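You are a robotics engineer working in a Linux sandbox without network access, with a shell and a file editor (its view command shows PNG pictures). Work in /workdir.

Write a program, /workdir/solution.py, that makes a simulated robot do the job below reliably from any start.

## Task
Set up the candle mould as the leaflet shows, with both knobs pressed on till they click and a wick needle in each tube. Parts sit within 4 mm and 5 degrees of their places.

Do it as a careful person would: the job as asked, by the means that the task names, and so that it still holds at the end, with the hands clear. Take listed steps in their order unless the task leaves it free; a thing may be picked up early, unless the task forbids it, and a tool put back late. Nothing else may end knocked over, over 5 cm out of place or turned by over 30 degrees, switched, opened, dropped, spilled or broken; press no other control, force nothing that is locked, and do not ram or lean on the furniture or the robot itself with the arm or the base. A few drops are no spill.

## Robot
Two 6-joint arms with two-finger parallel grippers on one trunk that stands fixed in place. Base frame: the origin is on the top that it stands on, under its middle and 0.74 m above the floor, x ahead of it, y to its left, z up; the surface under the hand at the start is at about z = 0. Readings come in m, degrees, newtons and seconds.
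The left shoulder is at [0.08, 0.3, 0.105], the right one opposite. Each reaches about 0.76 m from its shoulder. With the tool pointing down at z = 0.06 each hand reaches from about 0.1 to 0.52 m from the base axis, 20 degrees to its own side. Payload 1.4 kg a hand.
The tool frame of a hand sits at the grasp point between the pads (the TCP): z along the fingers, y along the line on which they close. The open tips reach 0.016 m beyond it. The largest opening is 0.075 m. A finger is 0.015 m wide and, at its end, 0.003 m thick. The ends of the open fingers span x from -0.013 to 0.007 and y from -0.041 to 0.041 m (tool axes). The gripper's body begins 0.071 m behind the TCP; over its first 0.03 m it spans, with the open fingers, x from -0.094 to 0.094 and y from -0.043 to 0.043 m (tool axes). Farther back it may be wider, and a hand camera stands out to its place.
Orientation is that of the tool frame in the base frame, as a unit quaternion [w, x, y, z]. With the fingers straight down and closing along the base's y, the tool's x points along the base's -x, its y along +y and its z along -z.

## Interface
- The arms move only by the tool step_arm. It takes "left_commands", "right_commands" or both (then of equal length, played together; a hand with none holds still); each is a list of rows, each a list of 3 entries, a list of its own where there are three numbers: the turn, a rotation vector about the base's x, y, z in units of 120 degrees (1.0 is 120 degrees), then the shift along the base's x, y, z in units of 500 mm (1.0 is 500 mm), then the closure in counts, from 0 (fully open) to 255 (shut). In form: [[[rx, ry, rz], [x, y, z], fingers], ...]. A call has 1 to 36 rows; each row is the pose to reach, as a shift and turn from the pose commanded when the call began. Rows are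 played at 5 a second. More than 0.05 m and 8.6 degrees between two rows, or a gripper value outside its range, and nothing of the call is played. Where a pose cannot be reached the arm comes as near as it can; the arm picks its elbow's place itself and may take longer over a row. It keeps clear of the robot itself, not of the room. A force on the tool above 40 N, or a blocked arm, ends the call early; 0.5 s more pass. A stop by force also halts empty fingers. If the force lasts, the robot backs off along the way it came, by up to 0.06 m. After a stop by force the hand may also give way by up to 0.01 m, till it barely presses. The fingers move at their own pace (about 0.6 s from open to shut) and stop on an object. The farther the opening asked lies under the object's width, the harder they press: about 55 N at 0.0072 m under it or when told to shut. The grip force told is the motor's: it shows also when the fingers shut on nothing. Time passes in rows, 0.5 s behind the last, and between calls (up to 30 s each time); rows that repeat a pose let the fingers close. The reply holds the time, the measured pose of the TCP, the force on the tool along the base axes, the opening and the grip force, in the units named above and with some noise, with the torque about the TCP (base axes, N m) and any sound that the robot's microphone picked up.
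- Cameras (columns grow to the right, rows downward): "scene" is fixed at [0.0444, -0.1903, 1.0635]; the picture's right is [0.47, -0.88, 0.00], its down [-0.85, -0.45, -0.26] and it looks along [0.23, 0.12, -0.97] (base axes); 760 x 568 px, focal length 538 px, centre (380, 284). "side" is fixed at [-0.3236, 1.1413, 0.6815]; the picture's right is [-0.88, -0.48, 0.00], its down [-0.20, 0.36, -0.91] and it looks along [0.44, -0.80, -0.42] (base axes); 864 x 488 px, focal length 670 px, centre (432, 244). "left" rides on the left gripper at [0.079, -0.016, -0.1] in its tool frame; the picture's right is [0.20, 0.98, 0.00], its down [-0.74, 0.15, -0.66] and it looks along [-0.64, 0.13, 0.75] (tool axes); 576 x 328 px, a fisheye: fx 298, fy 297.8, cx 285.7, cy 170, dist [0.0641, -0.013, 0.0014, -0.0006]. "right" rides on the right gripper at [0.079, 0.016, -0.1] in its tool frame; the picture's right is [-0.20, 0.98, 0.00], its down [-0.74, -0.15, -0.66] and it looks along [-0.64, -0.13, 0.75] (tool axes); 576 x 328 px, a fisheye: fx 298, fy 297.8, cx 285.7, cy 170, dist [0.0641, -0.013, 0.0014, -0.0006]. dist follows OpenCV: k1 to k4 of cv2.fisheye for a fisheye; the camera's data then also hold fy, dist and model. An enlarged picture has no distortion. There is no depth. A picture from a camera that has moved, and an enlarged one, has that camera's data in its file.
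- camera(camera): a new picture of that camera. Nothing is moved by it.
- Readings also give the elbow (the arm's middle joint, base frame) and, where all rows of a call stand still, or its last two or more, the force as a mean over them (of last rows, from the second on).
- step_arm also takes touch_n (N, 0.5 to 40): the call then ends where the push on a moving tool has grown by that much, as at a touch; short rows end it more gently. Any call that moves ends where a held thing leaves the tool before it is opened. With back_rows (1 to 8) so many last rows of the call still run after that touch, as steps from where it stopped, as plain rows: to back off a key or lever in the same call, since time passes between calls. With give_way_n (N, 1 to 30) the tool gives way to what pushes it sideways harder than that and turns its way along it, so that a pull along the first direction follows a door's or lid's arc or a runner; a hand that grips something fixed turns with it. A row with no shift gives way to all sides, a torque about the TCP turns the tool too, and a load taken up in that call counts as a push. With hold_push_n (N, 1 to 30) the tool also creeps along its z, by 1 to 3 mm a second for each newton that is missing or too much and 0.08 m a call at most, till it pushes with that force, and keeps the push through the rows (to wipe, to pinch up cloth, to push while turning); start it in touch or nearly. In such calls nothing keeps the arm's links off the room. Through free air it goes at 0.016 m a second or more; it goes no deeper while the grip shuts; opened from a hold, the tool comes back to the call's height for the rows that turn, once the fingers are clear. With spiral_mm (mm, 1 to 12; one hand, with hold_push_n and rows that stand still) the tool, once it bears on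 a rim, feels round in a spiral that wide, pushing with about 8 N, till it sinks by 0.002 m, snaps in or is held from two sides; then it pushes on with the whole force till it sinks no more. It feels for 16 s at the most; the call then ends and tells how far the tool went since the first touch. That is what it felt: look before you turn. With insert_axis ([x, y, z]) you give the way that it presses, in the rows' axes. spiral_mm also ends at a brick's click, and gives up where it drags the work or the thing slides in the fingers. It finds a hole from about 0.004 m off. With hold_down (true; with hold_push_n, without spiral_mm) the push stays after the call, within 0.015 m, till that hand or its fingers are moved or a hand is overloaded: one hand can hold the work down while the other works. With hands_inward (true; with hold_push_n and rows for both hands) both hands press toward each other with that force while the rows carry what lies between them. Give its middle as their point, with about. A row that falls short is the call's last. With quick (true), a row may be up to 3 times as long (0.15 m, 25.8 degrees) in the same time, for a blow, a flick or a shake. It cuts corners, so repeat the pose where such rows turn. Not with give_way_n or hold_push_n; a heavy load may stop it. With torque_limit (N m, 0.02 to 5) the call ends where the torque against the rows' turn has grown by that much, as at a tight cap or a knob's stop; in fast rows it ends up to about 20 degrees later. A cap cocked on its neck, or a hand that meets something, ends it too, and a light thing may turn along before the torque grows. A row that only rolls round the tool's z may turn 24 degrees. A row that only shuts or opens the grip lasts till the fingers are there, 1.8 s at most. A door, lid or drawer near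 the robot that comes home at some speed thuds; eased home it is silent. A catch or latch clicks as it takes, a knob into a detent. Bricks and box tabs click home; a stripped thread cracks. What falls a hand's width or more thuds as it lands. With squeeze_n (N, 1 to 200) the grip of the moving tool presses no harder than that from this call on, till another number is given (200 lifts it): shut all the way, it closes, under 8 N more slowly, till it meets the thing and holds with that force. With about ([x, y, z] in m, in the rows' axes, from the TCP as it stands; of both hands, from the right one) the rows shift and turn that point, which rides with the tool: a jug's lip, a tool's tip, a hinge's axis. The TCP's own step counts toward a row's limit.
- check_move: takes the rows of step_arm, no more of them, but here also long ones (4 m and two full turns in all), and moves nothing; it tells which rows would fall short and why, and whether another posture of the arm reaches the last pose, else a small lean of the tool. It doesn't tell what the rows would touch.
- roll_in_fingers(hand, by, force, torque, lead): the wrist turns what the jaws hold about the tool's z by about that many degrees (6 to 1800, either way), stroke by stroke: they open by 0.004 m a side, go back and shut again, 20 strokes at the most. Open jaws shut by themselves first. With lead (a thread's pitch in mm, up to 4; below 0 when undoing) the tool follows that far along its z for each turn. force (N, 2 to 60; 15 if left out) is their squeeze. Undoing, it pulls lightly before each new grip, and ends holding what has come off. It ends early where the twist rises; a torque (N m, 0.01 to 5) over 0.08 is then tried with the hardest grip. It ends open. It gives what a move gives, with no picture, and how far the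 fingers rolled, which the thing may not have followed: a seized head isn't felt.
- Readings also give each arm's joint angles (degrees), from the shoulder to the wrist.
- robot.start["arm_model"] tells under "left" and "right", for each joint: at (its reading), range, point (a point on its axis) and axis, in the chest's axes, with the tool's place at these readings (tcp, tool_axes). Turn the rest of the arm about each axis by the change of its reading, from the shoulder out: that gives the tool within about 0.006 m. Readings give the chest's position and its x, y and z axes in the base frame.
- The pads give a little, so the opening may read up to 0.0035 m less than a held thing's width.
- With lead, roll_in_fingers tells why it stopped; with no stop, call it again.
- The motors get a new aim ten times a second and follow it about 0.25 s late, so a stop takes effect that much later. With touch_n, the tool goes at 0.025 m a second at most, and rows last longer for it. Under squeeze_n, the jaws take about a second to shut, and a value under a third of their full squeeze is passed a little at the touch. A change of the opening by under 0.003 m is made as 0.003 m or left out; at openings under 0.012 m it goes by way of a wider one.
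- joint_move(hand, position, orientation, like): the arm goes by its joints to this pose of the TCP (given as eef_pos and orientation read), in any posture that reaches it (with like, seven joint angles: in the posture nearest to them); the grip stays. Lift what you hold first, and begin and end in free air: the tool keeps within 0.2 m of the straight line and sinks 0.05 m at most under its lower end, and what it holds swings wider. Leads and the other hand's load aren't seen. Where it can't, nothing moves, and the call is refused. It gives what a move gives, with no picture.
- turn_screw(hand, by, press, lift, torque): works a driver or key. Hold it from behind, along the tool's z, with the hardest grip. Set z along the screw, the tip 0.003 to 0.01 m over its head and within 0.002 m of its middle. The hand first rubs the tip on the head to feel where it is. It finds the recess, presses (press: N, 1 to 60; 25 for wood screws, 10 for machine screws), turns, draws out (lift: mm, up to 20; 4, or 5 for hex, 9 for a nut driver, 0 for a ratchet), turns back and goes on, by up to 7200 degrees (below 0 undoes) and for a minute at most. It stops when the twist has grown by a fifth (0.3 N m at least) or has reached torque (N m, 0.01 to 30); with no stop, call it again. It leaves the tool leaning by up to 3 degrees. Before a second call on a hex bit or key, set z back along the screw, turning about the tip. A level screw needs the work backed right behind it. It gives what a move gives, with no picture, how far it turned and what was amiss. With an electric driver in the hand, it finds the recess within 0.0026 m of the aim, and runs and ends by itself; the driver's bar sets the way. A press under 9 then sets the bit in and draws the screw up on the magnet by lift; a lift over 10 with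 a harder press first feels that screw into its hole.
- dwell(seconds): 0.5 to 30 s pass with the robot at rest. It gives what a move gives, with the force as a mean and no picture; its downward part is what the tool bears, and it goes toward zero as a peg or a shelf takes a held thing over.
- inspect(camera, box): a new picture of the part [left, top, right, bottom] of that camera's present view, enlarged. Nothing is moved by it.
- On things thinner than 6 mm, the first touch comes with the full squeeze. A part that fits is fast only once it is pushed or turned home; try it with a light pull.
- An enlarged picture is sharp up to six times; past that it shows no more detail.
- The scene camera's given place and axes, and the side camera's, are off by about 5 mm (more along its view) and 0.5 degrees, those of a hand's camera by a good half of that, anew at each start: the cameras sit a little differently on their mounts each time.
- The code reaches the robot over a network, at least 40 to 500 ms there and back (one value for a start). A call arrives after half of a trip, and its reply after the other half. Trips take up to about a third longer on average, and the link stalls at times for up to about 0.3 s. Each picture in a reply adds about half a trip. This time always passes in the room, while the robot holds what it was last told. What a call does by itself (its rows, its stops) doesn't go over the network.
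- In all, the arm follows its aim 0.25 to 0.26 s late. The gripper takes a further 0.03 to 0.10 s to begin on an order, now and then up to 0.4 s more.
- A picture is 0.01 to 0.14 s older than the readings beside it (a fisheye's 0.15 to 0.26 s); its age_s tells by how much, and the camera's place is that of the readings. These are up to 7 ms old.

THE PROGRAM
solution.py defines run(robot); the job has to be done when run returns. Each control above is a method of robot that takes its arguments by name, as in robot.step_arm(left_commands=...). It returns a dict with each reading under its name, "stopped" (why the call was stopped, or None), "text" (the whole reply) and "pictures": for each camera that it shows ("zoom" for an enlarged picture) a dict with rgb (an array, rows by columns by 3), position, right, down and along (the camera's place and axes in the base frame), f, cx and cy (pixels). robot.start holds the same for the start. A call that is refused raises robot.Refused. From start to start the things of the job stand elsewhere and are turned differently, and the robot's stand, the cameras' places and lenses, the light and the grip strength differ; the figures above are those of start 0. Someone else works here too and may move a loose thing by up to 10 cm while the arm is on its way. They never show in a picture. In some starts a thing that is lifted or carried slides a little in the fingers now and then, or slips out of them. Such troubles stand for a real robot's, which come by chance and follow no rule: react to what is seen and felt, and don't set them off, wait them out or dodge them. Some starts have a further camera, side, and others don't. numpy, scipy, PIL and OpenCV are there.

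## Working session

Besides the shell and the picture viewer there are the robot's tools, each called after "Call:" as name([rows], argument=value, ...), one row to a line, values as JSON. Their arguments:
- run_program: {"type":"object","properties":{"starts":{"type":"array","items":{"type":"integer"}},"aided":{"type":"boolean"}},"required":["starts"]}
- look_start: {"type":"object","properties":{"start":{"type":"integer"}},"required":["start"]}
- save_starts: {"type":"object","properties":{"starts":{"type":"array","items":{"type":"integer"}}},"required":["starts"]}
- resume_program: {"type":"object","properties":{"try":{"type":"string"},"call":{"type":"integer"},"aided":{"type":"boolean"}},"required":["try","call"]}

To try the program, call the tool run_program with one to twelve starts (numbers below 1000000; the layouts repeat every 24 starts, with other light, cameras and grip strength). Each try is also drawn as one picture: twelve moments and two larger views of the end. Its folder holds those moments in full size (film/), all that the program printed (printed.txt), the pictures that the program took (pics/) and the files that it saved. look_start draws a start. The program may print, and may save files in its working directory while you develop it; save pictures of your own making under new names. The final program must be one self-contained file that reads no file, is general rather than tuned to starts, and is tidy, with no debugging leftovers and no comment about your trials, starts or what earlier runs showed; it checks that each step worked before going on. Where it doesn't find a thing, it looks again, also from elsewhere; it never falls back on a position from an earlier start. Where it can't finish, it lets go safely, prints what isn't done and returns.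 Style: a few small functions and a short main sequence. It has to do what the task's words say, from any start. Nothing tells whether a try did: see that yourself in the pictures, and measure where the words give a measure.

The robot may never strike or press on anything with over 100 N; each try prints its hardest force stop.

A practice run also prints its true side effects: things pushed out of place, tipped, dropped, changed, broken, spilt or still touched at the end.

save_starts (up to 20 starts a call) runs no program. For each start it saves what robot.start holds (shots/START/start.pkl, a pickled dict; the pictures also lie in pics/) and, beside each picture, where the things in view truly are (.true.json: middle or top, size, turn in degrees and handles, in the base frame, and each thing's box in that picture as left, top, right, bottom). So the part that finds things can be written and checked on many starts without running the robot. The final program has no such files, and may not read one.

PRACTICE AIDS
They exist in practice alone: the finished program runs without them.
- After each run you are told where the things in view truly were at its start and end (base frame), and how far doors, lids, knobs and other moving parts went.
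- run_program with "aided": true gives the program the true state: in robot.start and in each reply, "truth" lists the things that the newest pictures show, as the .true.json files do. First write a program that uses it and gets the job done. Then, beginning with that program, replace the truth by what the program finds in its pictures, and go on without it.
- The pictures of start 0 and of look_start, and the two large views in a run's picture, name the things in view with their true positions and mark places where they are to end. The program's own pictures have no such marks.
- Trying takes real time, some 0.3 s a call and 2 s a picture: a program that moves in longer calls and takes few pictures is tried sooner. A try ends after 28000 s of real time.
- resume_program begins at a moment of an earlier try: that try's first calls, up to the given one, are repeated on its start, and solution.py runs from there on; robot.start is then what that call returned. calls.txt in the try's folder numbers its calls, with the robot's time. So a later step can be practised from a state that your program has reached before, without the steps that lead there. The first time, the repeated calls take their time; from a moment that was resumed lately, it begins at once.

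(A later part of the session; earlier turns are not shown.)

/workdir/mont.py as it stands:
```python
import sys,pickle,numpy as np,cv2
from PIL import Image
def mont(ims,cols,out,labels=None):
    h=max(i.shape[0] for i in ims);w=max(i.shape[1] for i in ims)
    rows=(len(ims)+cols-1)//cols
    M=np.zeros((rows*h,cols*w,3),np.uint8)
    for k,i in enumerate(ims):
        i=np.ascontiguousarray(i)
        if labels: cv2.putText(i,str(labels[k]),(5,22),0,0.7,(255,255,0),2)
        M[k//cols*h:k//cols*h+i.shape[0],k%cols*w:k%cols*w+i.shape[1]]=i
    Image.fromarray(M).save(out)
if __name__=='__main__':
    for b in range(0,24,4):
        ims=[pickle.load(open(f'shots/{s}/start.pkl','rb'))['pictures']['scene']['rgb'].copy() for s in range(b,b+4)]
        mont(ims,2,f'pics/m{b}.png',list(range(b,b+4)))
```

Call:
run_program(starts=[2400,2401,2402,2403,2404,2405,2406,2407])

```text
start 2400: the program ran to its end; ended at 1220 s after 785 calls; force stops 0; side effects: none; picture: runs/045_start2400/film.png
truly, at the start (base frame, m): rack plate middle [0.247, -0.036, 0.013], turned -76.0 degrees; slim mould tube middle [0.308, 0.392, 0.067], turned -90.0 degrees; blue wick needle middle [0.346, -0.13, 0.062], turned -90.0 degrees; slim mould tube middle [0.308, 0.328, 0.067], turned -90.0 degrees; blue wick needle middle [0.346, -0.194, 0.062], turned -90.0 degrees; thick mould tube middle [0.392, 0.475, 0.015], turned -58.0 degrees; red wick needle middle [0.192, -0.257, 0.011], turned 68.0 degrees; thick mould tube middle [0.396, 0.104, 0.016], turned -176.0 degrees; red wick needle middle [0.252, -0.268, 0.011], turned -160.0 degrees; black knob middle [0.235, 0.196, 0.015], turned 159.0 degrees; black knob middle [0.113, 0.11, 0.015], turned -138.0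 degrees; candle mould leaflet middle [0.562, 0.001, 0.133], turned -82.0 degrees
truly, at the end (base frame, m): rack plate middle [0.331, 0.1, 0.081], turned -90.0 degrees; slim mould tube middle [0.33, 0.031, 0.069], turned -139.0 degrees; blue wick needle middle [0.33, 0.169, 0.097], turned -105.0 degrees; slim mould tube middle [0.33, 0.169, 0.069], turned -109.0 degrees; blue wick needle middle [0.33, 0.03, 0.097], turned -70.0 degrees; thick mould tube middle [0.33, 0.124, 0.069], turned 64.0 degrees; red wick needle middle [0.329, 0.076, 0.097], turned 98.0 degrees; thick mould tube middle [0.33, 0.076, 0.069], turned 87.0 degrees; red wick needle middle [0.329, 0.124, 0.097], turned -170.0 degrees; black knob middle [0.33, -0.008, 0.102], turned 155.0 degrees; black knob middle [0.33, 0.208, 0.102], turned 168.0 degrees
The candle mould is set up.

start 2401: the program ran to its end; ended at 1709 s after 979 calls; force stops 0; side effects: none; picture: runs/045_start2401/film.png
truly, at the start (base frame, m): rack plate middle [0.149, -0.117, 0.006], turned 120.0 degrees; slim mould tube middle [0.308, 0.192, 0.067], turned -90.0 degrees; blue wick needle middle [0.346, -0.33, 0.062], turned -90.0 degrees; slim mould tube middle [0.308, 0.128, 0.067], turned -90.0 degrees; blue wick needle middle [0.346, -0.394, 0.062], turned -90.0 degrees; thick mould tube middle [0.216, 0.194, 0.016], turned -18.0 degrees; red wick needle middle [0.183, -0.427, 0.011], turned -107.0 degrees; thick mould tube middle [0.279, 0.075, 0.015], turned -98.0 degrees; red wick needle middle [0.291, -0.531, 0.011], turned 80.0 degrees; black knob middle [0.42, -0.089, 0.015], turned -10.0 degrees; black knob middle [0.382, -0.24, 0.015], turned -151.0 degrees; candle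 mould leaflet middle [0.588, -0.234, 0.133], turned -80.0 degrees
truly, at the end (base frame, m): rack plate middle [0.331, -0.099, 0.081], turned 90.0 degrees; slim mould tube middle [0.33, -0.032, 0.069], turned -161.0 degrees; blue wick needle middle [0.33, -0.031, 0.097], turned -104.0 degrees; slim mould tube middle [0.33, -0.169, 0.069], turned -83.0 degrees; blue wick needle middle [0.33, -0.169, 0.097], turned -97.0 degrees; thick mould tube middle [0.33, -0.124, 0.069], turned 94.0 degrees; red wick needle middle [0.329, -0.076, 0.097], turned 96.0 degrees; thick mould tube middle [0.33, -0.076, 0.069], turned 141.0 degrees; red wick needle middle [0.33, -0.125, 0.097], turned -2.0 degrees; black knob middle [0.33, 0.008, 0.102], turned -58.0 degrees; black knob middle [0.33, -0.208, 0.102], turned -74.0 degrees
the right arm stopped in row 1 (right hand): the held thing left the tool; the commanded pose is now the measured one
the knob is not where it was
the right arm stopped in row 7 (right hand): the held thing left the tool; the commanded pose is now the measured one
the left arm stopped in row 8 (left hand): the held thing left the tool; the commanded pose is now the measured one
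The candle mould is set up.

start 2402: the program ran to its end; ended at 1132 s after 784 calls; force stops 0; side effects: none; picture: runs/045_start2402/film.png
truly, at the start (base frame, m): rack plate middle [0.184, 0.064, 0.013], turned 123.0 degrees; slim mould tube middle [0.308, 0.392, 0.067], turned -90.0 degrees; blue wick needle middle [0.346, -0.13, 0.062], turned -90.0 degrees; slim mould tube middle [0.308, 0.328, 0.067], turned -90.0 degrees; blue wick needle middle [0.346, -0.194, 0.062], turned -90.0 degrees; thick mould tube middle [0.314, 0.469, 0.016], turned 108.0 degrees; red wick needle middle [0.09, -0.104, 0.011], turned -108.0 degrees; thick mould tube middle [0.471, 0.166, 0.015], turned 70.0 degrees; red wick needle middle [0.368, -0.273, 0.011], turned -130.0 degrees; black knob middle [0.421, -0.015, 0.015], turned -132.0 degrees; black knob middle [0.42, 0.041, 0.015], turned -102.0 degrees; candle mould leaflet middle [0.599, 0.008, 0.133], turned -101.0 degrees
truly, at the end (base frame, m): rack plate middle [0.33, 0.101, 0.081], turned 90.0 degrees; slim mould tube middle [0.33, 0.169, 0.069], turned 179.0 degrees; blue wick needle middle [0.33, 0.169, 0.097], turned -81.0 degrees; slim mould tube middle [0.33, 0.031, 0.069], turned 155.0 degrees; blue wick needle middle [0.33, 0.031, 0.097], turned -59.0 degrees; thick mould tube middle [0.33, 0.124, 0.069], turned 94.0 degrees; red wick needle middle [0.329, 0.124, 0.097], turned 104.0 degrees; thick mould tube middle [0.33, 0.076, 0.069], turned 161.0 degrees; red wick needle middle [0.33, 0.076, 0.097], turned -142.0 degrees; black knob middle [0.33, -0.008, 0.102], turned 140.0 degrees; black knob middle [0.33, 0.208, 0.102], turned -123.0 degrees
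The candle mould is set up.

start 2403: the program ran to its end; ended at 1026 s after 801 calls; force stops 0; side effects: none; picture: runs/045_start2403/film.png
truly, at the start (base frame, m): rack plate middle [0.228, 0.1, 0.018], turned -90.0 degrees; slim mould tube middle [0.308, 0.392, 0.067], turned -90.0 degrees; blue wick needle middle [0.346, -0.13, 0.062], turned -90.0 degrees; slim mould tube middle [0.308, 0.328, 0.067], turned -90.0 degrees; blue wick needle middle [0.346, -0.194, 0.062], turned -90.0 degrees; thick mould tube middle [0.335, 0.262, 0.016], turned 90.0 degrees; red wick needle middle [0.299, -0.059, 0.011], turned -110.0 degrees; thick mould tube middle [0.458, 0.2, 0.016], turned -175.0 degrees; red wick needle middle [0.52, -0.204, 0.011], turned -116.0 degrees; black knob middle [0.147, 0.164, 0.015], turned 153.0 degrees; black knob middle [0.463, -0.038, 0.015], turned 3.0 degrees; candle mould leaflet middle [0.633, 0.134, 0.133], turned -90.0 degrees
truly, at the end (base frame, m): rack plate middle [0.331, 0.101, 0.081], turned -90.0 degrees; slim mould tube middle [0.33, 0.031, 0.069], turned 116.0 degrees; blue wick needle middle [0.33, 0.169, 0.097], turned -136.0 degrees; slim mould tube middle [0.33, 0.169, 0.069], turned -162.0 degrees; blue wick needle middle [0.33, 0.03, 0.097], turned -71.0 degrees; thick mould tube middle [0.33, 0.076, 0.069], turned 35.0 degrees; red wick needle middle [0.329, 0.124, 0.097], turned 124.0 degrees; thick mould tube middle [0.33, 0.124, 0.069], turned 78.0 degrees; red wick needle middle [0.329, 0.075, 0.097], turned -154.0 degrees; black knob middle [0.33, 0.208, 0.102], turned 83.0 degrees; black knob middle [0.33, -0.008, 0.102], turned -81.0 degrees
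The candle mould is set up.

start 2404: the program ran to its end; ended at 1320 s after 780 calls; force stops 0; side effects: none; picture: runs/045_start2404/film.png
truly, at the start (base frame, m): rack plate middle [0.405, 0.146, 0.012], turned -79.0 degrees; slim mould tube middle [0.308, 0.392, 0.067], turned -90.0 degrees; blue wick needle middle [0.346, -0.13, 0.062], turned -90.0 degrees; slim mould tube middle [0.308, 0.328, 0.067], turned -90.0 degrees; blue wick needle middle [0.346, -0.194, 0.062], turned -90.0 degrees; thick mould tube middle [0.228, 0.441, 0.016], turned -9.0 degrees; red wick needle middle [0.243, -0.272, 0.011], turned 164.0 degrees; thick mould tube middle [0.149, 0.181, 0.016], turned -155.0 degrees; red wick needle middle [0.152, 0.033, 0.011], turned -98.0 degrees; black knob middle [0.107, -0.03, 0.015], turned 136.0 degrees; black knob middle [0.214, -0.026, 0.015], turned 125.0 degrees; candle mould leaflet middle [0.61, 0.229, 0.133], turned -102.0 degrees
truly, at the end (base frame, m): rack plate middle [0.33, 0.1, 0.081], turned -90.0 degrees; slim mould tube middle [0.33, 0.031, 0.069], turned -142.0 degrees; blue wick needle middle [0.329, 0.169, 0.097], turned -76.0 degrees; slim mould tube middle [0.33, 0.169, 0.069], turned -116.0 degrees; blue wick needle middle [0.33, 0.03, 0.097], turned -85.0 degrees; thick mould tube middle [0.33, 0.124, 0.069], turned -25.0 degrees; red wick needle middle [0.329, 0.124, 0.097], turned 110.0 degrees; thick mould tube middle [0.33, 0.076, 0.069], turned 138.0 degrees; red wick needle middle [0.33, 0.076, 0.097], turned 34.0 degrees; black knob middle [0.33, -0.008, 0.102], turned 178.0 degrees; black knob middle [0.33, 0.208, 0.102], turned 159.0 degrees
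The candle mould is set up.

start 2405: the program ran to its end; ended at 1595 s after 940 calls; force stops 1, the hardest at 41 N; side effects: none; picture: runs/045_start2405/film.png
truly, at the start (base frame, m): rack plate middle [0.175, 0.156, 0.013], turned 94.0 degrees; slim mould tube middle [0.308, 0.392, 0.067], turned -90.0 degrees; blue wick needle middle [0.346, -0.13, 0.062], turned -90.0 degrees; slim mould tube middle [0.308, 0.328, 0.067], turned -90.0 degrees; blue wick needle middle [0.346, -0.194, 0.062], turned -90.0 degrees; thick mould tube middle [0.27, 0.137, 0.025], turned -28.0 degrees; red wick needle middle [0.274, -0.301, 0.011], turned 102.0 degrees; thick mould tube middle [0.404, 0.275, 0.015], turned -82.0 degrees; red wick needle middle [0.426, -0.013, 0.011], turned -166.0 degrees; black knob middle [0.394, 0.179, 0.015], turned 126.0 degrees; black knob middle [0.167, -0.056, 0.015], turned 101.0 degrees; candle mould leaflet middle [0.618, 0.087, 0.133], turned -87.0 degrees
truly, at the end (base frame, m): rack plate middle [0.331, 0.101, 0.081], turned -90.0 degrees; slim mould tube middle [0.33, 0.031, 0.069], turned 123.0 degrees; blue wick needle middle [0.33, 0.169, 0.097], turned 2.0 degrees; slim mould tube middle [0.33, 0.169, 0.069], turned -149.0 degrees; blue wick needle middle [0.33, 0.031, 0.097], turned -71.0 degrees; thick mould tube middle [0.33, 0.076, 0.069], turned -5.0 degrees; red wick needle middle [0.33, 0.124, 0.097], turned 98.0 degrees; thick mould tube middle [0.33, 0.124, 0.069], turned -159.0 degrees; red wick needle middle [0.329, 0.076, 0.097], turned 82.0 degrees; black knob middle [0.33, -0.008, 0.102], turned -103.0 degrees; black knob middle [0.33, 0.208, 0.102], turned 25.0 degrees
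the left arm stopped in row 10 (left hand): the held thing left the tool; the commanded pose is now the measured one
the left arm stopped in row 1 (left hand): the force on the tool passed its limit at 41 N (the readings are from after the stop); the commanded pose is now the measured one
The candle mould is set up.

start 2406: the program ran to its end; ended at 1143 s after 793 calls; force stops 0; side effects: none; picture: runs/045_start2406/film.png
truly, at the start (base frame, m): rack plate middle [0.129, -0.112, 0.006], turned 8.0 degrees; slim mould tube middle [0.308, 0.092, 0.067], turned -90.0 degrees; blue wick needle middle [0.346, -0.43, 0.062], turned -90.0 degrees; slim mould tube middle [0.308, 0.028, 0.067], turned -90.0 degrees; blue wick needle middle [0.346, -0.494, 0.062], turned -90.0 degrees; thick mould tube middle [0.522, 0.033, 0.016], turned 125.0 degrees; red wick needle middle [0.467, -0.264, 0.011], turned 41.0 degrees; thick mould tube middle [0.428, -0.128, 0.016], turned 73.0 degrees; red wick needle middle [0.178, -0.503, 0.011], turned -79.0 degrees; black knob middle [0.241, -0.3, 0.015], turned -112.0 degrees; black knob middle [0.254, -0.388, 0.015], turned -34.0 degrees; candle mould leaflet middle [0.639, -0.214, 0.133], turned -91.0 degrees
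truly, at the end (base frame, m): rack plate middle [0.33, -0.199, 0.081], turned 90.0 degrees; slim mould tube middle [0.33, -0.131, 0.069], turned -30.0 degrees; blue wick needle middle [0.33, -0.131, 0.097], turned -87.0 degrees; slim mould tube middle [0.33, -0.269, 0.069], turned -29.0 degrees; blue wick needle middle [0.33, -0.269, 0.097], turned 7.0 degrees; thick mould tube middle [0.33, -0.224, 0.069], turned 62.0 degrees; red wick needle middle [0.33, -0.225, 0.097], turned 109.0 degrees; thick mould tube middle [0.33, -0.176, 0.069], turned 60.0 degrees; red wick needle middle [0.329, -0.176, 0.097], turned 133.0 degrees; black knob middle [0.33, -0.308, 0.102], turned -11.0 degrees; black knob middle [0.33, -0.092, 0.102], turned -13.0 degrees
The candle mould is set up.

start 2407: the program ran to its end; ended at 1380 s after 813 calls; force stops 0; side effects: none; picture: runs/045_start2407/film.png
truly, at the start (base frame, m): rack plate middle [0.176, 0.083, 0.014], turned 107.0 degrees; slim mould tube middle [0.308, 0.392, 0.067], turned -90.0 degrees; blue wick needle middle [0.346, -0.13, 0.062], turned -90.0 degrees; slim mould tube middle [0.308, 0.328, 0.067], turned -90.0 degrees; blue wick needle middle [0.346, -0.194, 0.062], turned -90.0 degrees; thick mould tube middle [0.231, 0.443, 0.016], turned -170.0 degrees; red wick needle middle [0.462, -0.055, 0.011], turned 45.0 degrees; thick mould tube middle [0.435, 0.082, 0.015], turned 140.0 degrees; red wick needle middle [0.52, 0.004, 0.011], turned -177.0 degrees; black knob middle [0.425, -0.281, 0.015], turned -16.0 degrees; black knob middle [0.145, -0.196, 0.015], turned 165.0 degrees; candle mould leaflet middle [0.633, 0.048, 0.133], turned -90.0 degrees
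truly, at the end (base frame, m): rack plate middle [0.33, 0.101, 0.081], turned 90.0 degrees; slim mould tube middle [0.33, 0.169, 0.069], turned 136.0 degrees; blue wick needle middle [0.33, 0.169, 0.097], turned -139.0 degrees; slim mould tube middle [0.33, 0.031, 0.069], turned -116.0 degrees; blue wick needle middle [0.331, 0.031, 0.097], turned -62.0 degrees; thick mould tube middle [0.33, 0.124, 0.069], turned 60.0 degrees; red wick needle middle [0.329, 0.076, 0.097], turned -21.0 degrees; thick mould tube middle [0.33, 0.076, 0.069], turned 121.0 degrees; red wick needle middle [0.33, 0.123, 0.097], turned 20.0 degrees; black knob middle [0.33, -0.008, 0.102], turned -14.0 degrees; black knob middle [0.33, 0.208, 0.102], turned -9.0 degrees
the left arm stopped in row 1 (left hand): the held thing left the tool; the commanded pose is now the measured one
the blue needle does not lie as planned
The candle mould is set up.
```

```bash
cd /workdir && cmp solution.py final_v8.py && echo same && wc -l solution.py && ls runs | tail -12
```

```text
same
1817 solution.py
043_start1127
044_start1105
044_start1111
044_start1122
045_start2400
045_start2401
045_start2402
045_start2403
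045_start2404
045_start2405
045_start2406
045_start2407
```

Call:
run_program(starts=[2408,2409,2410,2411,2412,2413,2414,2415])

```text
start 2408: the program ran to its end; ended at 1294 s after 849 calls; force stops 0; side effects: none; picture: runs/046_start2408/film.png
truly, at the start (base frame, m): rack plate middle [0.175, 0.363, 0.006], turned 77.0 degrees; slim mould tube middle [0.308, 0.492, 0.067], turned -90.0 degrees; blue wick needle middle [0.346, -0.03, 0.062], turned -90.0 degrees; slim mould tube middle [0.308, 0.428, 0.067], turned -90.0 degrees; blue wick needle middle [0.346, -0.094, 0.062], turned -90.0 degrees; thick mould tube middle [0.294, 0.565, 0.016], turned -89.0 degrees; red wick needle middle [0.453, 0.233, 0.011], turned -28.0 degrees; thick mould tube middle [0.419, 0.354, 0.015], turned -26.0 degrees; red wick needle middle [0.239, 0.041, 0.011], turned 71.0 degrees; black knob middle [0.276, 0.181, 0.015], turned -94.0 degrees; black knob middle [0.434, 0.063, 0.015], turned -77.0 degrees
truly, at the end (base frame, m): rack plate middle [0.331, 0.2, 0.081], turned 90.0 degrees; slim mould tube middle [0.33, 0.131, 0.069], turned 122.0 degrees; blue wick needle middle [0.331, 0.131, 0.097], turned -103.0 degrees; slim mould tube middle [0.33, 0.269, 0.069], turned 166.0 degrees; blue wick needle middle [0.33, 0.269, 0.097], turned 4.0 degrees; thick mould tube middle [0.33, 0.176, 0.069], turned -7.0 degrees; red wick needle middle [0.329, 0.224, 0.097], turned 100.0 degrees; thick mould tube middle [0.33, 0.224, 0.069], turned 16.0 degrees; red wick needle middle [0.329, 0.176, 0.097], turned 146.0 degrees; black knob middle [0.33, 0.092, 0.102], turned -108.0 degrees; black knob middle [0.33, 0.308, 0.102], turned -93.0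 degrees
the left arm stopped in row 3 (left hand): the held thing left the tool; the commanded pose is now the measured one
the right arm stopped in row 1 (right hand): the held thing left the tool; the commanded pose is now the measured one
The candle mould is set up.

start 2409: the program ran to its end; ended at 998 s after 808 calls; force stops 0; side effects: none; picture: runs/046_start2409/film.png
truly, at the start (base frame, m): rack plate middle [0.169, -0.006, 0.006], turned -116.0 degrees; slim mould tube middle [0.308, 0.192, 0.067], turned -90.0 degrees; blue wick needle middle [0.346, -0.33, 0.062], turned -90.0 degrees; slim mould tube middle [0.308, 0.128, 0.067], turned -90.0 degrees; blue wick needle middle [0.346, -0.394, 0.062], turned -90.0 degrees; thick mould tube middle [0.383, 0.067, 0.016], turned 101.0 degrees; red wick needle middle [0.413, -0.211, 0.015], turned 71.0 degrees; thick mould tube middle [0.47, 0.193, 0.015], turned 140.0 degrees; red wick needle middle [0.231, -0.363, 0.011], turned -100.0 degrees; black knob middle [0.522, -0.407, 0.015], turned 155.0 degrees; black knob middle [0.134, -0.172, 0.015], turned 5.0 degrees
truly, at the end (base frame, m): rack plate middle [0.331, -0.099, 0.081], turned -90.0 degrees; slim mould tube middle [0.33, -0.168, 0.069], turned -70.0 degrees; blue wick needle middle [0.329, -0.031, 0.097], turned -119.0 degrees; slim mould tube middle [0.33, -0.032, 0.069], turned 168.0 degrees; blue wick needle middle [0.33, -0.169, 0.097], turned -120.0 degrees; thick mould tube middle [0.33, -0.124, 0.069], turned 95.0 degrees; red wick needle middle [0.329, -0.076, 0.097], turned 106.0 degrees; thick mould tube middle [0.33, -0.076, 0.069], turned 144.0 degrees; red wick needle middle [0.33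, -0.124, 0.097], turned 63.0 degrees; black knob middle [0.33, 0.008, 0.102], turned 164.0 degrees; black knob middle [0.33, -0.208, 0.102], turned -49.0 degrees
The candle mould is set up.

start 2410: the program ran to its end; ended at 1212 s after 802 calls; force stops 0; side effects: none; picture: runs/046_start2410/film.png
truly, at the start (base frame, m): rack plate middle [0.262, 0.109, 0.015], turned -89.0 degrees; slim mould tube middle [0.308, 0.492, 0.067], turned -90.0 degrees; blue wick needle middle [0.346, -0.03, 0.062], turned -90.0 degrees; slim mould tube middle [0.308, 0.428, 0.067], turned -90.0 degrees; blue wick needle middle [0.346, -0.094, 0.062], turned -90.0 degrees; thick mould tube middle [0.243, 0.563, 0.016], turned 18.0 degrees; red wick needle middle [0.079, 0.146, 0.011], turned 115.0 degrees; thick mould tube middle [0.486, 0.207, 0.016], turned -176.0 degrees; red wick needle middle [0.531, 0.118, 0.045], turned 53.0 degrees; black knob middle [0.143, 0.075, 0.015], turned -148.0 degrees; black knob middle [0.332, -0.218, 0.015], turned -33.0 degrees; candle mould leaflet middle [0.622, 0.124, 0.133], turned -104.0 degrees
truly, at the end (base frame, m): rack plate middle [0.331, 0.2, 0.081], turned -90.0 degrees; slim mould tube middle [0.33, 0.269, 0.069], turned 119.0 degrees; blue wick needle middle [0.33, 0.268, 0.097], turned -11.0 degrees; slim mould tube middle [0.33, 0.131, 0.069], turned 120.0 degrees; blue wick needle middle [0.33, 0.131, 0.097], turned -66.0 degrees; thick mould tube middle [0.33, 0.176, 0.069], turned 106.0 degrees; red wick needle middle [0.329, 0.224, 0.097], turned 136.0 degrees; thick mould tube middle [0.33, 0.224, 0.069], turned 47.0 degrees; red wick needle middle [0.329, 0.176, 0.097],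 turned -75.0 degrees; black knob middle [0.33, 0.308, 0.102], turned -59.0 degrees; black knob middle [0.33, 0.092, 0.102], turned -92.0 degrees
The candle mould is set up.

start 2411: the program ran to its end; ended at 1056 s after 845 calls; force stops 0; side effects: none; picture: runs/046_start2411/film.png
truly, at the start (base frame, m): rack plate middle [0.183, 0.48, 0.006], turned 117.0 degrees; slim mould tube middle [0.308, 0.492, 0.067], turned -90.0 degrees; blue wick needle middle [0.346, -0.03, 0.062], turned -90.0 degrees; slim mould tube middle [0.308, 0.428, 0.067], turned -90.0 degrees; blue wick needle middle [0.346, -0.094, 0.062], turned -90.0 degrees; thick mould tube middle [0.475, 0.412, 0.015], turned -11.0 degrees; red wick needle middle [0.208, -0.211, 0.011], turned -60.0 degrees; thick mould tube middle [0.471, 0.062, 0.016], turned 86.0 degrees; red wick needle middle [0.2, -0.009, 0.011], turned -73.0 degrees; black knob middle [0.428, 0.127, 0.015], turned -104.0 degrees; black knob middle [0.245, 0.055, 0.015], turned 159.0 degrees
truly, at the end (base frame, m): rack plate middle [0.331, 0.199, 0.081], turned -90.0 degrees; slim mould tube middle [0.33, 0.269, 0.069], turned 176.0 degrees; blue wick needle middle [0.33, 0.268, 0.097], turned -71.0 degrees; slim mould tube middle [0.33, 0.131, 0.069], turned 107.0 degrees; blue wick needle middle [0.33, 0.131, 0.097], turned -140.0 degrees; thick mould tube middle [0.33, 0.224, 0.069], turned -47.0 degrees; red wick needle middle [0.33, 0.175, 0.097], turned 84.0 degrees; thick mould tube middle [0.33, 0.176, 0.069], turned 102.0 degrees; red wick needle middle [0.329, 0.224, 0.097], turned 54.0 degrees; black knob middle [0.33, 0.092, 0.102], turned -125.0 degrees; black knob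 middle [0.33, 0.308, 0.102], turned -76.0 degrees
The candle mould is set up.

start 2412: the program ran to its end; ended at 1064 s after 769 calls; force stops 0; side effects: none; picture: runs/046_start2412/film.png
truly, at the start (base frame, m): rack plate middle [0.226, 0.12, 0.018], turned 91.0 degrees; slim mould tube middle [0.308, 0.442, 0.067], turned -90.0 degrees; blue wick needle middle [0.346, -0.08, 0.062], turned -90.0 degrees; slim mould tube middle [0.308, 0.378, 0.067], turned -90.0 degrees; blue wick needle middle [0.346, -0.144, 0.062], turned -90.0 degrees; thick mould tube middle [0.25, 0.449, 0.015], turned -26.0 degrees; red wick needle middle [0.164, -0.098, 0.011], turned -23.0 degrees; thick mould tube middle [0.38, 0.321, 0.015], turned -81.0 degrees; red wick needle middle [0.572, -0.09, 0.011], turned 33.0 degrees; black knob middle [0.187, 0.279, 0.015], turned 45.0 degrees; black knob middle [0.431, 0.045, 0.015], turned 107.0 degrees; candle mould leaflet middle [0.61, 0.238, 0.133], turned -80.0 degrees
truly, at the end (base frame, m): rack plate middle [0.331, 0.151, 0.081], turned 90.0 degrees; slim mould tube middle [0.33, 0.081, 0.069], turned 136.0 degrees; blue wick needle middle [0.329, 0.219, 0.097], turned 10.0 degrees; slim mould tube middle [0.329, 0.219, 0.069], turned 164.0 degrees; blue wick needle middle [0.33, 0.081, 0.097], turned -122.0 degrees; thick mould tube middle [0.33, 0.174, 0.069], turned 127.0 degrees; red wick needle middle [0.33, 0.174, 0.097], turned 92.0 degrees; thick mould tube middle [0.33, 0.126, 0.069], turned 87.0 degrees; red wick needle middle [0.33, 0.125, 0.097], turned 138.0 degrees; black knob middle [0.33, 0.042, 0.102], turned -44.0 degrees; black knob middle [0.33, 0.258, 0.102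], turned 144.0 degrees
The candle mould is set up.

start 2413: the program ran to its end; ended at 980 s after 731 calls; force stops 0; side effects: none; picture: runs/046_start2413/film.png
truly, at the start (base frame, m): rack plate middle [0.415, 0.139, 0.006], turned 90.0 degrees; slim mould tube middle [0.258, 0.442, 0.067], turned -90.0 degrees; blue wick needle middle [0.296, -0.08, 0.062], turned -90.0 degrees; slim mould tube middle [0.258, 0.378, 0.067], turned -90.0 degrees; blue wick needle middle [0.296, -0.144, 0.062], turned -90.0 degrees; thick mould tube middle [0.223, 0.321, 0.015], turned 91.0 degrees; red wick needle middle [0.246, -0.237, 0.011], turned -119.0 degrees; thick mould tube middle [0.178, 0.453, 0.016], turned -165.0 degrees; red wick needle middle [0.496, -0.174, 0.011], turned 146.0 degrees; black knob middle [0.156, 0.007, 0.015], turned 74.0 degrees; black knob middle [0.157, -0.15, 0.015], turned -68.0 degrees; candle mould leaflet middle [0.577, 0.164, 0.133], turned -89.0 degrees
truly, at the end (base frame, m): rack plate middle [0.281, 0.15, 0.081], turned 90.0 degrees; slim mould tube middle [0.279, 0.08, 0.069], turned 165.0 degrees; blue wick needle middle [0.28, 0.219, 0.097], turned -32.0 degrees; slim mould tube middle [0.28, 0.219, 0.069], turned -151.0 degrees; blue wick needle middle [0.28, 0.08, 0.097], turned -74.0 degrees; thick mould tube middle [0.28, 0.126, 0.069], turned 101.0 degrees; red wick needle middle [0.28, 0.174, 0.097], turned 154.0 degrees; thick mould tube middle [0.28, 0.174, 0.069], turned 86.0 degrees; red wick needle middle [0.279, 0.126, 0.097], turned 157.0 degrees; black knob middle [0.28, 0.042, 0.102], turned -168.0 degrees; black knob middle [0.28, 0.258, 0.102], turned 42.0 degrees
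The candle mould is set up.

start 2414: the program ran to its end; ended at 1182 s after 811 calls; force stops 0; side effects: none; picture: runs/046_start2414/film.png
truly, at the start (base frame, m): rack plate middle [0.154, 0.035, 0.006], turned -70.0 degrees; slim mould tube middle [0.308, 0.392, 0.067], turned -90.0 degrees; blue wick needle middle [0.346, -0.13, 0.062], turned -90.0 degrees; slim mould tube middle [0.308, 0.328, 0.067], turned -90.0 degrees; blue wick needle middle [0.346, -0.194, 0.062], turned -90.0 degrees; thick mould tube middle [0.469, 0.461, 0.015], turned -41.0 degrees; red wick needle middle [0.492, -0.189, 0.011], turned 57.0 degrees; thick mould tube middle [0.271, 0.537, 0.016], turned -85.0 degrees; red wick needle middle [0.259, -0.167, 0.011], turned -22.0 degrees; black knob middle [0.497, -0.121, 0.015], turned -70.0 degrees; black knob middle [0.448, 0.144, 0.015], turned -79.0 degrees; candle mould leaflet middle [0.63, 0.152, 0.133], turned -83.0 degrees
truly, at the end (base frame, m): rack plate middle [0.331, 0.101, 0.081], turned -90.0 degrees; slim mould tube middle [0.33, 0.169, 0.069], turned -174.0 degrees; blue wick needle middle [0.329, 0.169, 0.097], turned -70.0 degrees; slim mould tube middle [0.33, 0.031, 0.069], turned 129.0 degrees; blue wick needle middle [0.33, 0.03, 0.097], turned -65.0 degrees; thick mould tube middle [0.33, 0.076, 0.069], turned -64.0 degrees; red wick needle middle [0.33, 0.076, 0.097], turned 97.0 degrees; thick mould tube middle [0.33, 0.124, 0.069], turned -18.0 degrees; red wick needle middle [0.329, 0.124, 0.097], turned 120.0 degrees; black knob middle [0.33, -0.008, 0.102], turned -33.0 degrees; black knob middle [0.33, 0.208, 0.102], turned -98.0 degrees
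The candle mould is set up.

start 2415: the program ran to its end; ended at 1328 s after 839 calls; force stops 0; side effects: none; picture: runs/046_start2415/film.png
truly, at the start (base frame, m): rack plate middle [0.152, 0.23, 0.006], turned 93.0 degrees; slim mould tube middle [0.308, 0.342, 0.067], turned -90.0 degrees; blue wick needle middle [0.346, -0.18, 0.062], turned -90.0 degrees; slim mould tube middle [0.308, 0.278, 0.067], turned -90.0 degrees; blue wick needle middle [0.346, -0.244, 0.062], turned -90.0 degrees; thick mould tube middle [0.454, 0.436, 0.016], turned -140.0 degrees; red wick needle middle [0.598, -0.274, 0.011], turned -96.0 degrees; thick mould tube middle [0.31, 0.41, 0.016], turned -102.0 degrees; red wick needle middle [0.228, -0.268, 0.011], turned 24.0 degrees; black knob middle [0.475, -0.281, 0.015], turned -71.0 degrees; black knob middle [0.229, -0.119, 0.015], turned 140.0 degrees; candle mould leaflet middle [0.613, 0.081, 0.133], turned -102.0 degrees
truly, at the end (base frame, m): rack plate middle [0.331, 0.05, 0.081], turned 90.0 degrees; slim mould tube middle [0.33, -0.019, 0.069], turned 117.0 degrees; blue wick needle middle [0.331, 0.119, 0.097], turned -94.0 degrees; slim mould tube middle [0.33, 0.119, 0.069], turned -150.0 degrees; blue wick needle middle [0.33, -0.02, 0.097], turned 15.0 degrees; thick mould tube middle [0.33, 0.026, 0.069], turned -145.0 degrees; red wick needle middle [0.33, 0.025, 0.097], turned 154.0 degrees; thick mould tube middle [0.33, 0.074, 0.069], turned -7.0 degrees; red wick needle middle [0.33, 0.074, 0.097], turned 132.0 degrees; black knob middle [0.33, -0.058, 0.102], turned -26.0 degrees; black knob middle [0.33, 0.158, 0.102], turned 143.0 degrees
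the left arm stopped in row 1 (left hand): the held thing left the tool; the commanded pose is now the measured one
The candle mould is set up.
```

Call:
run_program(starts=[2416,2417,2418,2419,2420,2421,2422,2423])

```text
start 2416: the program ran to its end; ended at 1330 s after 834 calls; force stops 0; side effects: none; picture: runs/047_start2416/film.png
truly, at the start (base frame, m): rack plate middle [0.174, -0.031, 0.006], turned 103.0 degrees; slim mould tube middle [0.308, 0.392, 0.067], turned -90.0 degrees; blue wick needle middle [0.346, -0.13, 0.062], turned -90.0 degrees; slim mould tube middle [0.308, 0.328, 0.067], turned -90.0 degrees; blue wick needle middle [0.346, -0.194, 0.062], turned -90.0 degrees; thick mould tube middle [0.215, 0.304, 0.016], turned 118.0 degrees; red wick needle middle [0.374, 0.19, 0.02], turned 31.0 degrees; thick mould tube middle [0.462, 0.341, 0.015], turned -147.0 degrees; red wick needle middle [0.386, 0.041, 0.019], turned 71.0 degrees; black knob middle [0.271, -0.197, 0.015], turned -63.0 degrees; black knob middle [0.529, -0.065, 0.015], turned 51.0 degrees; candle mould leaflet middle [0.614, 0.194, 0.133], turned -83.0 degrees
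truly, at the end (base frame, m): rack plate middle [0.331, 0.101, 0.081], turned 90.0 degrees; slim mould tube middle [0.33, 0.031, 0.069], turned 177.0 degrees; blue wick needle middle [0.33, 0.169, 0.097], turned -96.0 degrees; slim mould tube middle [0.33, 0.169, 0.069], turned 140.0 degrees; blue wick needle middle [0.33, 0.031, 0.097], turned -90.0 degrees; thick mould tube middle [0.33, 0.076, 0.069], turned 91.0 degrees; red wick needle middle [0.33, 0.075, 0.097], turned 82.0 degrees; thick mould tube middle [0.33, 0.124, 0.069], turned -48.0 degrees; red wick needle middle [0.33, 0.123, 0.097], turned 108.0 degrees; black knob middle [0.33, 0.208, 0.102], turned -87.0 degrees; black knob middle [0.33, -0.008, 0.102], turned 39.0 degrees
The candle mould is set up.

start 2417: the program ran to its end; ended at 947 s after 737 calls; force stops 0; side effects: none; picture: runs/047_start2417/film.png
truly, at the start (base frame, m): rack plate middle [0.134, -0.065, 0.006], turned -95.0 degrees; slim mould tube middle [0.308, 0.442, 0.067], turned -90.0 degrees; blue wick needle middle [0.346, -0.08, 0.062], turned -90.0 degrees; slim mould tube middle [0.308, 0.378, 0.067], turned -90.0 degrees; blue wick needle middle [0.346, -0.144, 0.062], turned -90.0 degrees; thick mould tube middle [0.498, 0.458, 0.016], turned 19.0 degrees; red wick needle middle [0.273, -0.019, 0.015], turned -54.0 degrees; thick mould tube middle [0.275, 0.112, 0.015], turned 1.0 degrees; red wick needle middle [0.432, -0.248, 0.011], turned 103.0 degrees; black knob middle [0.512, -0.1, 0.015], turned 30.0 degrees; black knob middle [0.133, 0.145, 0.015], turned -62.0 degrees; candle mould leaflet middle [0.588, 0.171, 0.133], turned -100.0 degrees
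truly, at the end (base frame, m): rack plate middle [0.331, 0.151, 0.081], turned -90.0 degrees; slim mould tube middle [0.33, 0.081, 0.069], turned 132.0 degrees; blue wick needle middle [0.33, 0.219, 0.097], turned -11.0 degrees; slim mould tube middle [0.33, 0.219, 0.069], turned 156.0 degrees; blue wick needle middle [0.329, 0.08, 0.097], turned -121.0 degrees; thick mould tube middle [0.33, 0.126, 0.069], turned 60.0 degrees; red wick needle middle [0.329, 0.125, 0.097], turned -14.0 degrees; thick mould tube middle [0.33, 0.174, 0.069], turned 18.0 degrees; red wick needle middle [0.329, 0.174, 0.097], turned 116.0 degrees; black knob middle [0.33, 0.042, 0.102], turned -18.0 degrees; black knob middle [0.33, 0.258, 0.102], turned 121.0 degrees
The candle mould is set up.

start 2418: the program ran to its end; ended at 1143 s after 768 calls; force stops 0; side effects: none; picture: runs/047_start2418/film.png
truly, at the start (base frame, m): rack plate middle [0.154, 0.157, 0.006], turned 89.0 degrees; slim mould tube middle [0.308, 0.392, 0.067], turned -90.0 degrees; blue wick needle middle [0.346, -0.13, 0.062], turned -90.0 degrees; slim mould tube middle [0.308, 0.328, 0.067], turned -90.0 degrees; blue wick needle middle [0.346, -0.194, 0.062], turned -90.0 degrees; thick mould tube middle [0.436, 0.46, 0.016], turned -139.0 degrees; red wick needle middle [0.065, -0.102, 0.011], turned -95.0 degrees; thick mould tube middle [0.415, 0.319, 0.059], turned 8.0 degrees; red wick needle middle [0.335, -0.049, 0.019], turned -43.0 degrees; black knob middle [0.199, -0.125, 0.015], turned -168.0 degrees; black knob middle [0.424, 0.083, 0.015], turned -148.0 degrees; candle mould leaflet middle [0.628, 0.083, 0.133], turned -98.0 degrees
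truly, at the end (base frame, m): rack plate middle [0.331, 0.101, 0.081], turned -90.0 degrees; slim mould tube middle [0.33, 0.031, 0.069], turned -165.0 degrees; blue wick needle middle [0.33, 0.169, 0.097], turned -96.0 degrees; slim mould tube middle [0.33, 0.169, 0.069], turned -156.0 degrees; blue wick needle middle [0.33, 0.031, 0.097], turned -95.0 degrees; thick mould tube middle [0.33, 0.076, 0.069], turned 120.0 degrees; red wick needle middle [0.331, 0.124, 0.097], turned -167.0 degrees; thick mould tube middle [0.33, 0.124, 0.069], turned 3.0 degrees; red wick needle middle [0.33, 0.077, 0.097], turned 71.0 degrees; black knob middle [0.33, -0.008, 0.102], turned -88.0 degrees; black knob middle [0.33, 0.208, 0.102], turned -120.0 degrees
the left arm stopped in row 1 (left hand): the held thing left the tool; the commanded pose is now the measured one
The candle mould is set up.

start 2419: the program ran to its end; ended at 1275 s after 820 calls; force stops 0; side effects: none; picture: runs/047_start2419/film.png
truly, at the start (base frame, m): rack plate middle [0.228, 0.2, 0.018], turned -90.0 degrees; slim mould tube middle [0.308, 0.492, 0.067], turned -90.0 degrees; blue wick needle middle [0.346, -0.03, 0.062], turned -90.0 degrees; slim mould tube middle [0.308, 0.428, 0.067], turned -90.0 degrees; blue wick needle middle [0.346, -0.094, 0.062], turned -90.0 degrees; thick mould tube middle [0.205, 0.366, 0.016], turned -56.0 degrees; red wick needle middle [0.441, 0.119, 0.011], turned 128.0 degrees; thick mould tube middle [0.311, 0.57, 0.015], turned -61.0 degrees; red wick needle middle [0.255, -0.032, 0.011], turned -145.0 degrees; black knob middle [0.473, -0.048, 0.015], turned 170.0 degrees; black knob middle [0.318, -0.189, 0.015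], turned -122.0 degrees; candle mould leaflet middle [0.635, 0.248, 0.133], turned -96.0 degrees
truly, at the end (base frame, m): rack plate middle [0.331, 0.2, 0.081], turned 90.0 degrees; slim mould tube middle [0.33, 0.269, 0.069], turned -132.0 degrees; blue wick needle middle [0.33, 0.269, 0.097], turned -72.0 degrees; slim mould tube middle [0.33, 0.131, 0.069], turned -145.0 degrees; blue wick needle middle [0.33, 0.131, 0.097], turned -73.0 degrees; thick mould tube middle [0.33, 0.176, 0.069], turned 90.0 degrees; red wick needle middle [0.329, 0.176, 0.097], turned 93.0 degrees; thick mould tube middle [0.33, 0.224, 0.069], turned 116.0 degrees; red wick needle middle [0.33, 0.224, 0.097], turned 94.0 degrees; black knob middle [0.33, 0.092, 0.102], turned 79.0 degrees; black knob middle [0.33, 0.308, 0.102], turned -128.0 degrees
the thick tube does not lie as planned
The candle mould is set up.

start 2420: the program ran to its end; ended at 1085 s after 739 calls; force stops 0; side effects: none; picture: runs/047_start2420/film.png
truly, at the start (base frame, m): rack plate middle [0.435, 0.062, 0.006], turned 92.0 degrees; slim mould tube middle [0.308, 0.392, 0.067], turned -90.0 degrees; blue wick needle middle [0.346, -0.13, 0.062], turned -90.0 degrees; slim mould tube middle [0.308, 0.328, 0.067], turned -90.0 degrees; blue wick needle middle [0.346, -0.194, 0.062], turned -90.0 degrees; thick mould tube middle [0.438, 0.342, 0.016], turned 175.0 degrees; red wick needle middle [0.168, 0.091, 0.011], turned -6.0 degrees; thick mould tube middle [0.218, 0.232, 0.016], turned -12.0 degrees; red wick needle middle [0.236, -0.291, 0.011], turned 174.0 degrees; black knob middle [0.247, -0.157, 0.015], turned 3.0 degrees; black knob middle [0.523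, -0.091, 0.015], turned -160.0 degrees; candle mould leaflet middle [0.625, 0.183, 0.133], turned -83.0 degrees
truly, at the end (base frame, m): rack plate middle [0.33, 0.101, 0.081], turned 90.0 degrees; slim mould tube middle [0.33, 0.031, 0.069], turned 121.0 degrees; blue wick needle middle [0.329, 0.169, 0.097], turned -91.0 degrees; slim mould tube middle [0.33, 0.169, 0.069], turned 169.0 degrees; blue wick needle middle [0.33, 0.031, 0.097], turned -59.0 degrees; thick mould tube middle [0.33, 0.076, 0.069], turned 90.0 degrees; red wick needle middle [0.33, 0.076, 0.097], turned 75.0 degrees; thick mould tube middle [0.33, 0.124, 0.069], turned 67.0 degrees; red wick needle middle [0.33, 0.124, 0.097], turned 107.0 degrees; black knob middle [0.33, 0.208, 0.102], turned 43.0 degrees; black knob middle [0.33, -0.008, 0.102], turned -169.0 degrees
The candle mould is set up.

start 2421: the program ran to its end; ended at 1081 s after 797 calls; force stops 0; side effects: none; picture: runs/047_start2421/film.png
truly, at the start (base frame, m): rack plate middle [0.204, 0.148, 0.018], turned -74.0 degrees; slim mould tube middle [0.308, 0.492, 0.067], turned -90.0 degrees; blue wick needle middle [0.346, -0.03, 0.062], turned -90.0 degrees; slim mould tube middle [0.308, 0.428, 0.067], turned -90.0 degrees; blue wick needle middle [0.346, -0.094, 0.062], turned -90.0 degrees; thick mould tube middle [0.447, 0.375, 0.015], turned 168.0 degrees; red wick needle middle [0.38, -0.188, 0.011], turned -92.0 degrees; thick mould tube middle [0.405, 0.358, 0.015], turned 162.0 degrees; red wick needle middle [0.129, -0.015, 0.011], turned 96.0 degrees; black knob middle [0.612, -0.009, 0.015], turned -140.0 degrees; black knob middle [0.416, 0.122, 0.015], turned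 -115.0 degrees; candle mould leaflet middle [0.612, 0.27, 0.133], turned -93.0 degrees
truly, at the end (base frame, m): rack plate middle [0.331, 0.199, 0.081], turned 90.0 degrees; slim mould tube middle [0.33, 0.269, 0.069], turned 159.0 degrees; blue wick needle middle [0.33, 0.269, 0.097], turned -79.0 degrees; slim mould tube middle [0.33, 0.131, 0.069], turned 98.0 degrees; blue wick needle middle [0.331, 0.13, 0.097], turned -133.0 degrees; thick mould tube middle [0.33, 0.224, 0.069], turned 60.0 degrees; red wick needle middle [0.329, 0.176, 0.097], turned -27.0 degrees; thick mould tube middle [0.33, 0.176, 0.069], turned 79.0 degrees; red wick needle middle [0.33, 0.224, 0.097], turned 10.0 degrees; black knob middle [0.33, 0.092, 0.102], turned 175.0 degrees; black knob middle [0.33, 0.308, 0.102], turned -118.0 degrees
The candle mould is set up.

start 2422: the program ran to its end; ended at 1201 s after 871 calls; force stops 0; side effects: none; picture: runs/047_start2422/film.png
truly, at the start (base frame, m): rack plate middle [0.422, 0.226, 0.006], turned 86.0 degrees; slim mould tube middle [0.308, 0.492, 0.067], turned -90.0 degrees; blue wick needle middle [0.346, -0.03, 0.062], turned -90.0 degrees; slim mould tube middle [0.308, 0.428, 0.067], turned -90.0 degrees; blue wick needle middle [0.346, -0.094, 0.062], turned -90.0 degrees; thick mould tube middle [0.228, 0.357, 0.016], turned 82.0 degrees; red wick needle middle [0.245, -0.214, 0.011], turned -167.0 degrees; thick mould tube middle [0.331, 0.56, 0.016], turned -108.0 degrees; red wick needle middle [0.551, -0.184, 0.011], turned 115.0 degrees; black knob middle [0.41, 0.061, 0.015], turned -48.0 degrees; black knob middle [0.288, 0.004, 0.015], turned 150.0 degrees
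truly, at the end (base frame, m): rack plate middle [0.331, 0.2, 0.081], turned 90.0 degrees; slim mould tube middle [0.33, 0.131, 0.069], turned 94.0 degrees; blue wick needle middle [0.331, 0.268, 0.097], turned -64.0 degrees; slim mould tube middle [0.33, 0.269, 0.069], turned -116.0 degrees; blue wick needle middle [0.33, 0.131, 0.097], turned -68.0 degrees; thick mould tube middle [0.33, 0.176, 0.069], turned 140.0 degrees; red wick needle middle [0.33, 0.223, 0.097], turned 124.0 degrees; thick mould tube middle [0.33, 0.224, 0.069], turned 31.0 degrees; red wick needle middle [0.33, 0.175, 0.097], turned 176.0 degrees; black knob middle [0.33, 0.308, 0.102], turned -91.0 degrees; black knob middle [0.33, 0.092, 0.102], turned 126.0 degrees
the red needle is not where it was
The candle mould is set up.

start 2423: the program ran to its end; ended at 1295 s after 795 calls; force stops 0; side effects: none; picture: runs/047_start2423/film.png
truly, at the start (base frame, m): rack plate middle [0.418, 0.315, 0.011], turned -75.0 degrees; slim mould tube middle [0.308, 0.592, 0.067], turned -90.0 degrees; blue wick needle middle [0.346, 0.07, 0.062], turned -90.0 degrees; slim mould tube middle [0.308, 0.528, 0.067], turned -90.0 degrees; blue wick needle middle [0.346, 0.006, 0.062], turned -90.0 degrees; thick mould tube middle [0.442, 0.539, 0.016], turned 35.0 degrees; red wick needle middle [0.178, -0.063, 0.011], turned -45.0 degrees; thick mould tube middle [0.137, 0.397, 0.016], turned 24.0 degrees; red wick needle middle [0.488, -0.086, 0.011], turned -31.0 degrees; black knob middle [0.202, 0.197, 0.015], turned -109.0 degrees; black knob middle [0.146, 0.076, 0.015], turned -101.0 degrees
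truly, at the end (base frame, m): rack plate middle [0.331, 0.3, 0.081], turned -90.0 degrees; slim mould tube middle [0.33, 0.369, 0.069], turned -15.0 degrees; blue wick needle middle [0.33, 0.231, 0.097], turned -143.0 degrees; slim mould tube middle [0.33, 0.231, 0.069], turned -139.0 degrees; blue wick needle middle [0.33, 0.369, 0.097], turned 26.0 degrees; thick mould tube middle [0.33, 0.324, 0.069], turned 37.0 degrees; red wick needle middle [0.329, 0.324, 0.097], turned 129.0 degrees; thick mould tube middle [0.33, 0.276, 0.069], turned 171.0 degrees; red wick needle middle [0.329, 0.276, 0.097], turned 21.0 degrees; black knob middle [0.33, 0.192, 0.102], turned -96.0 degrees; black knob middle [0.33, 0.408, 0.102], turned -90.0 degrees
the knob is not where it was
the thick tube is not where it was
there is no way to hold the thick tube
there is no way to hold the thick tube
The candle mould is set up.
```

```bash
cd /workdir && cat runs/045_start2405/printed.txt | head -30; grep -n -i -B6 -A6 "force" runs/045_start2405/calls.txt | head -80; ls runs/045_start2405
```

```text
the left arm stopped in row 10 (left hand): the held thing left the tool; the commanded pose is now the measured one
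the left arm stopped in row 1 (left hand): the force on the tool passed its limit at 41 N (the readings are from after the stop); the commanded pose is now the measured one
The candle mould is set up.
calls.txt
film
film.png
pics
printed.txt
solution.py
```

```bash
cd /workdir && for d in runs/045_* runs/046_* runs/047_*; do echo "== $d: $(grep -c 'left the tool' $d/printed.txt) drops; $(grep -v 'left the tool' $d/printed.txt | tr '\n' '|' | cut -c1-300)"; done; head -5 runs/045_start2405/calls.txt | cut -c1-300; grep -n -i -E "stop|limit|left the" runs/045_start2405/calls.txt | cut -c1-260 | head -40; cat mp.py | head -30
```

```text
== runs/045_start2400: 0 drops; The candle mould is set up.|
== runs/045_start2401: 3 drops; the knob is not where it was|The candle mould is set up.|
== runs/045_start2402: 0 drops; The candle mould is set up.|
== runs/045_start2403: 0 drops; The candle mould is set up.|
== runs/045_start2404: 0 drops; The candle mould is set up.|
== runs/045_start2405: 1 drops; the left arm stopped in row 1 (left hand): the force on the tool passed its limit at 41 N (the readings are from after the stop); the commanded pose is now the measured one|The candle mould is set up.|
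== runs/045_start2406: 0 drops; The candle mould is set up.|
== runs/045_start2407: 1 drops; the blue needle does not lie as planned|The candle mould is set up.|
== runs/046_start2408: 2 drops; The candle mould is set up.|
== runs/046_start2409: 0 drops; The candle mould is set up.|
== runs/046_start2410: 0 drops; The candle mould is set up.|
== runs/046_start2411: 0 drops; The candle mould is set up.|
== runs/046_start2412: 0 drops; The candle mould is set up.|
== runs/046_start2413: 0 drops; The candle mould is set up.|
== runs/046_start2414: 0 drops; The candle mould is set up.|
== runs/046_start2415: 1 drops; The candle mould is set up.|
== runs/047_start2416: 0 drops; The candle mould is set up.|
== runs/047_start2417: 0 drops; The candle mould is set up.|
== runs/047_start2418: 1 drops; The candle mould is set up.|
== runs/047_start2419: 0 drops; the thick tube does not lie as planned|The candle mould is set up.|
== runs/047_start2420: 0 drops; The candle mould is set up.|
== runs/047_start2421: 0 drops; The candle mould is set up.|
== runs/047_start2422: 0 drops; the red needle is not where it was|The candle mould is set up.|
== runs/047_start2423: 0 drops; the knob is not where it was|the thick tube is not where it was|there is no way to hold the thick tube|there is no way to hold the thick tube|The candle mould is set up.|
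1 5.6 s step_arm
2 11.2 s step_arm
3 11.6 s inspect
4 12.2 s inspect
5 12.8 s inspect
import sys,numpy as np,cv2
from PIL import Image
from mont import mont
run=sys.argv[1];cols=int(sys.argv[2]);w=int(sys.argv[3]);ns=sys.argv[4:]
ims=[]
for n in ns:
    i=np.array(Image.open(f'runs/{run}/pics/{int(n):03d}_zoom.png').convert('RGB'))
    ims.append(cv2.resize(i,(w,int(i.shape[0]*w/i.shape[1])),interpolation=cv2.INTER_AREA))
mont(ims,cols,'pics/mp.png',ns)
```

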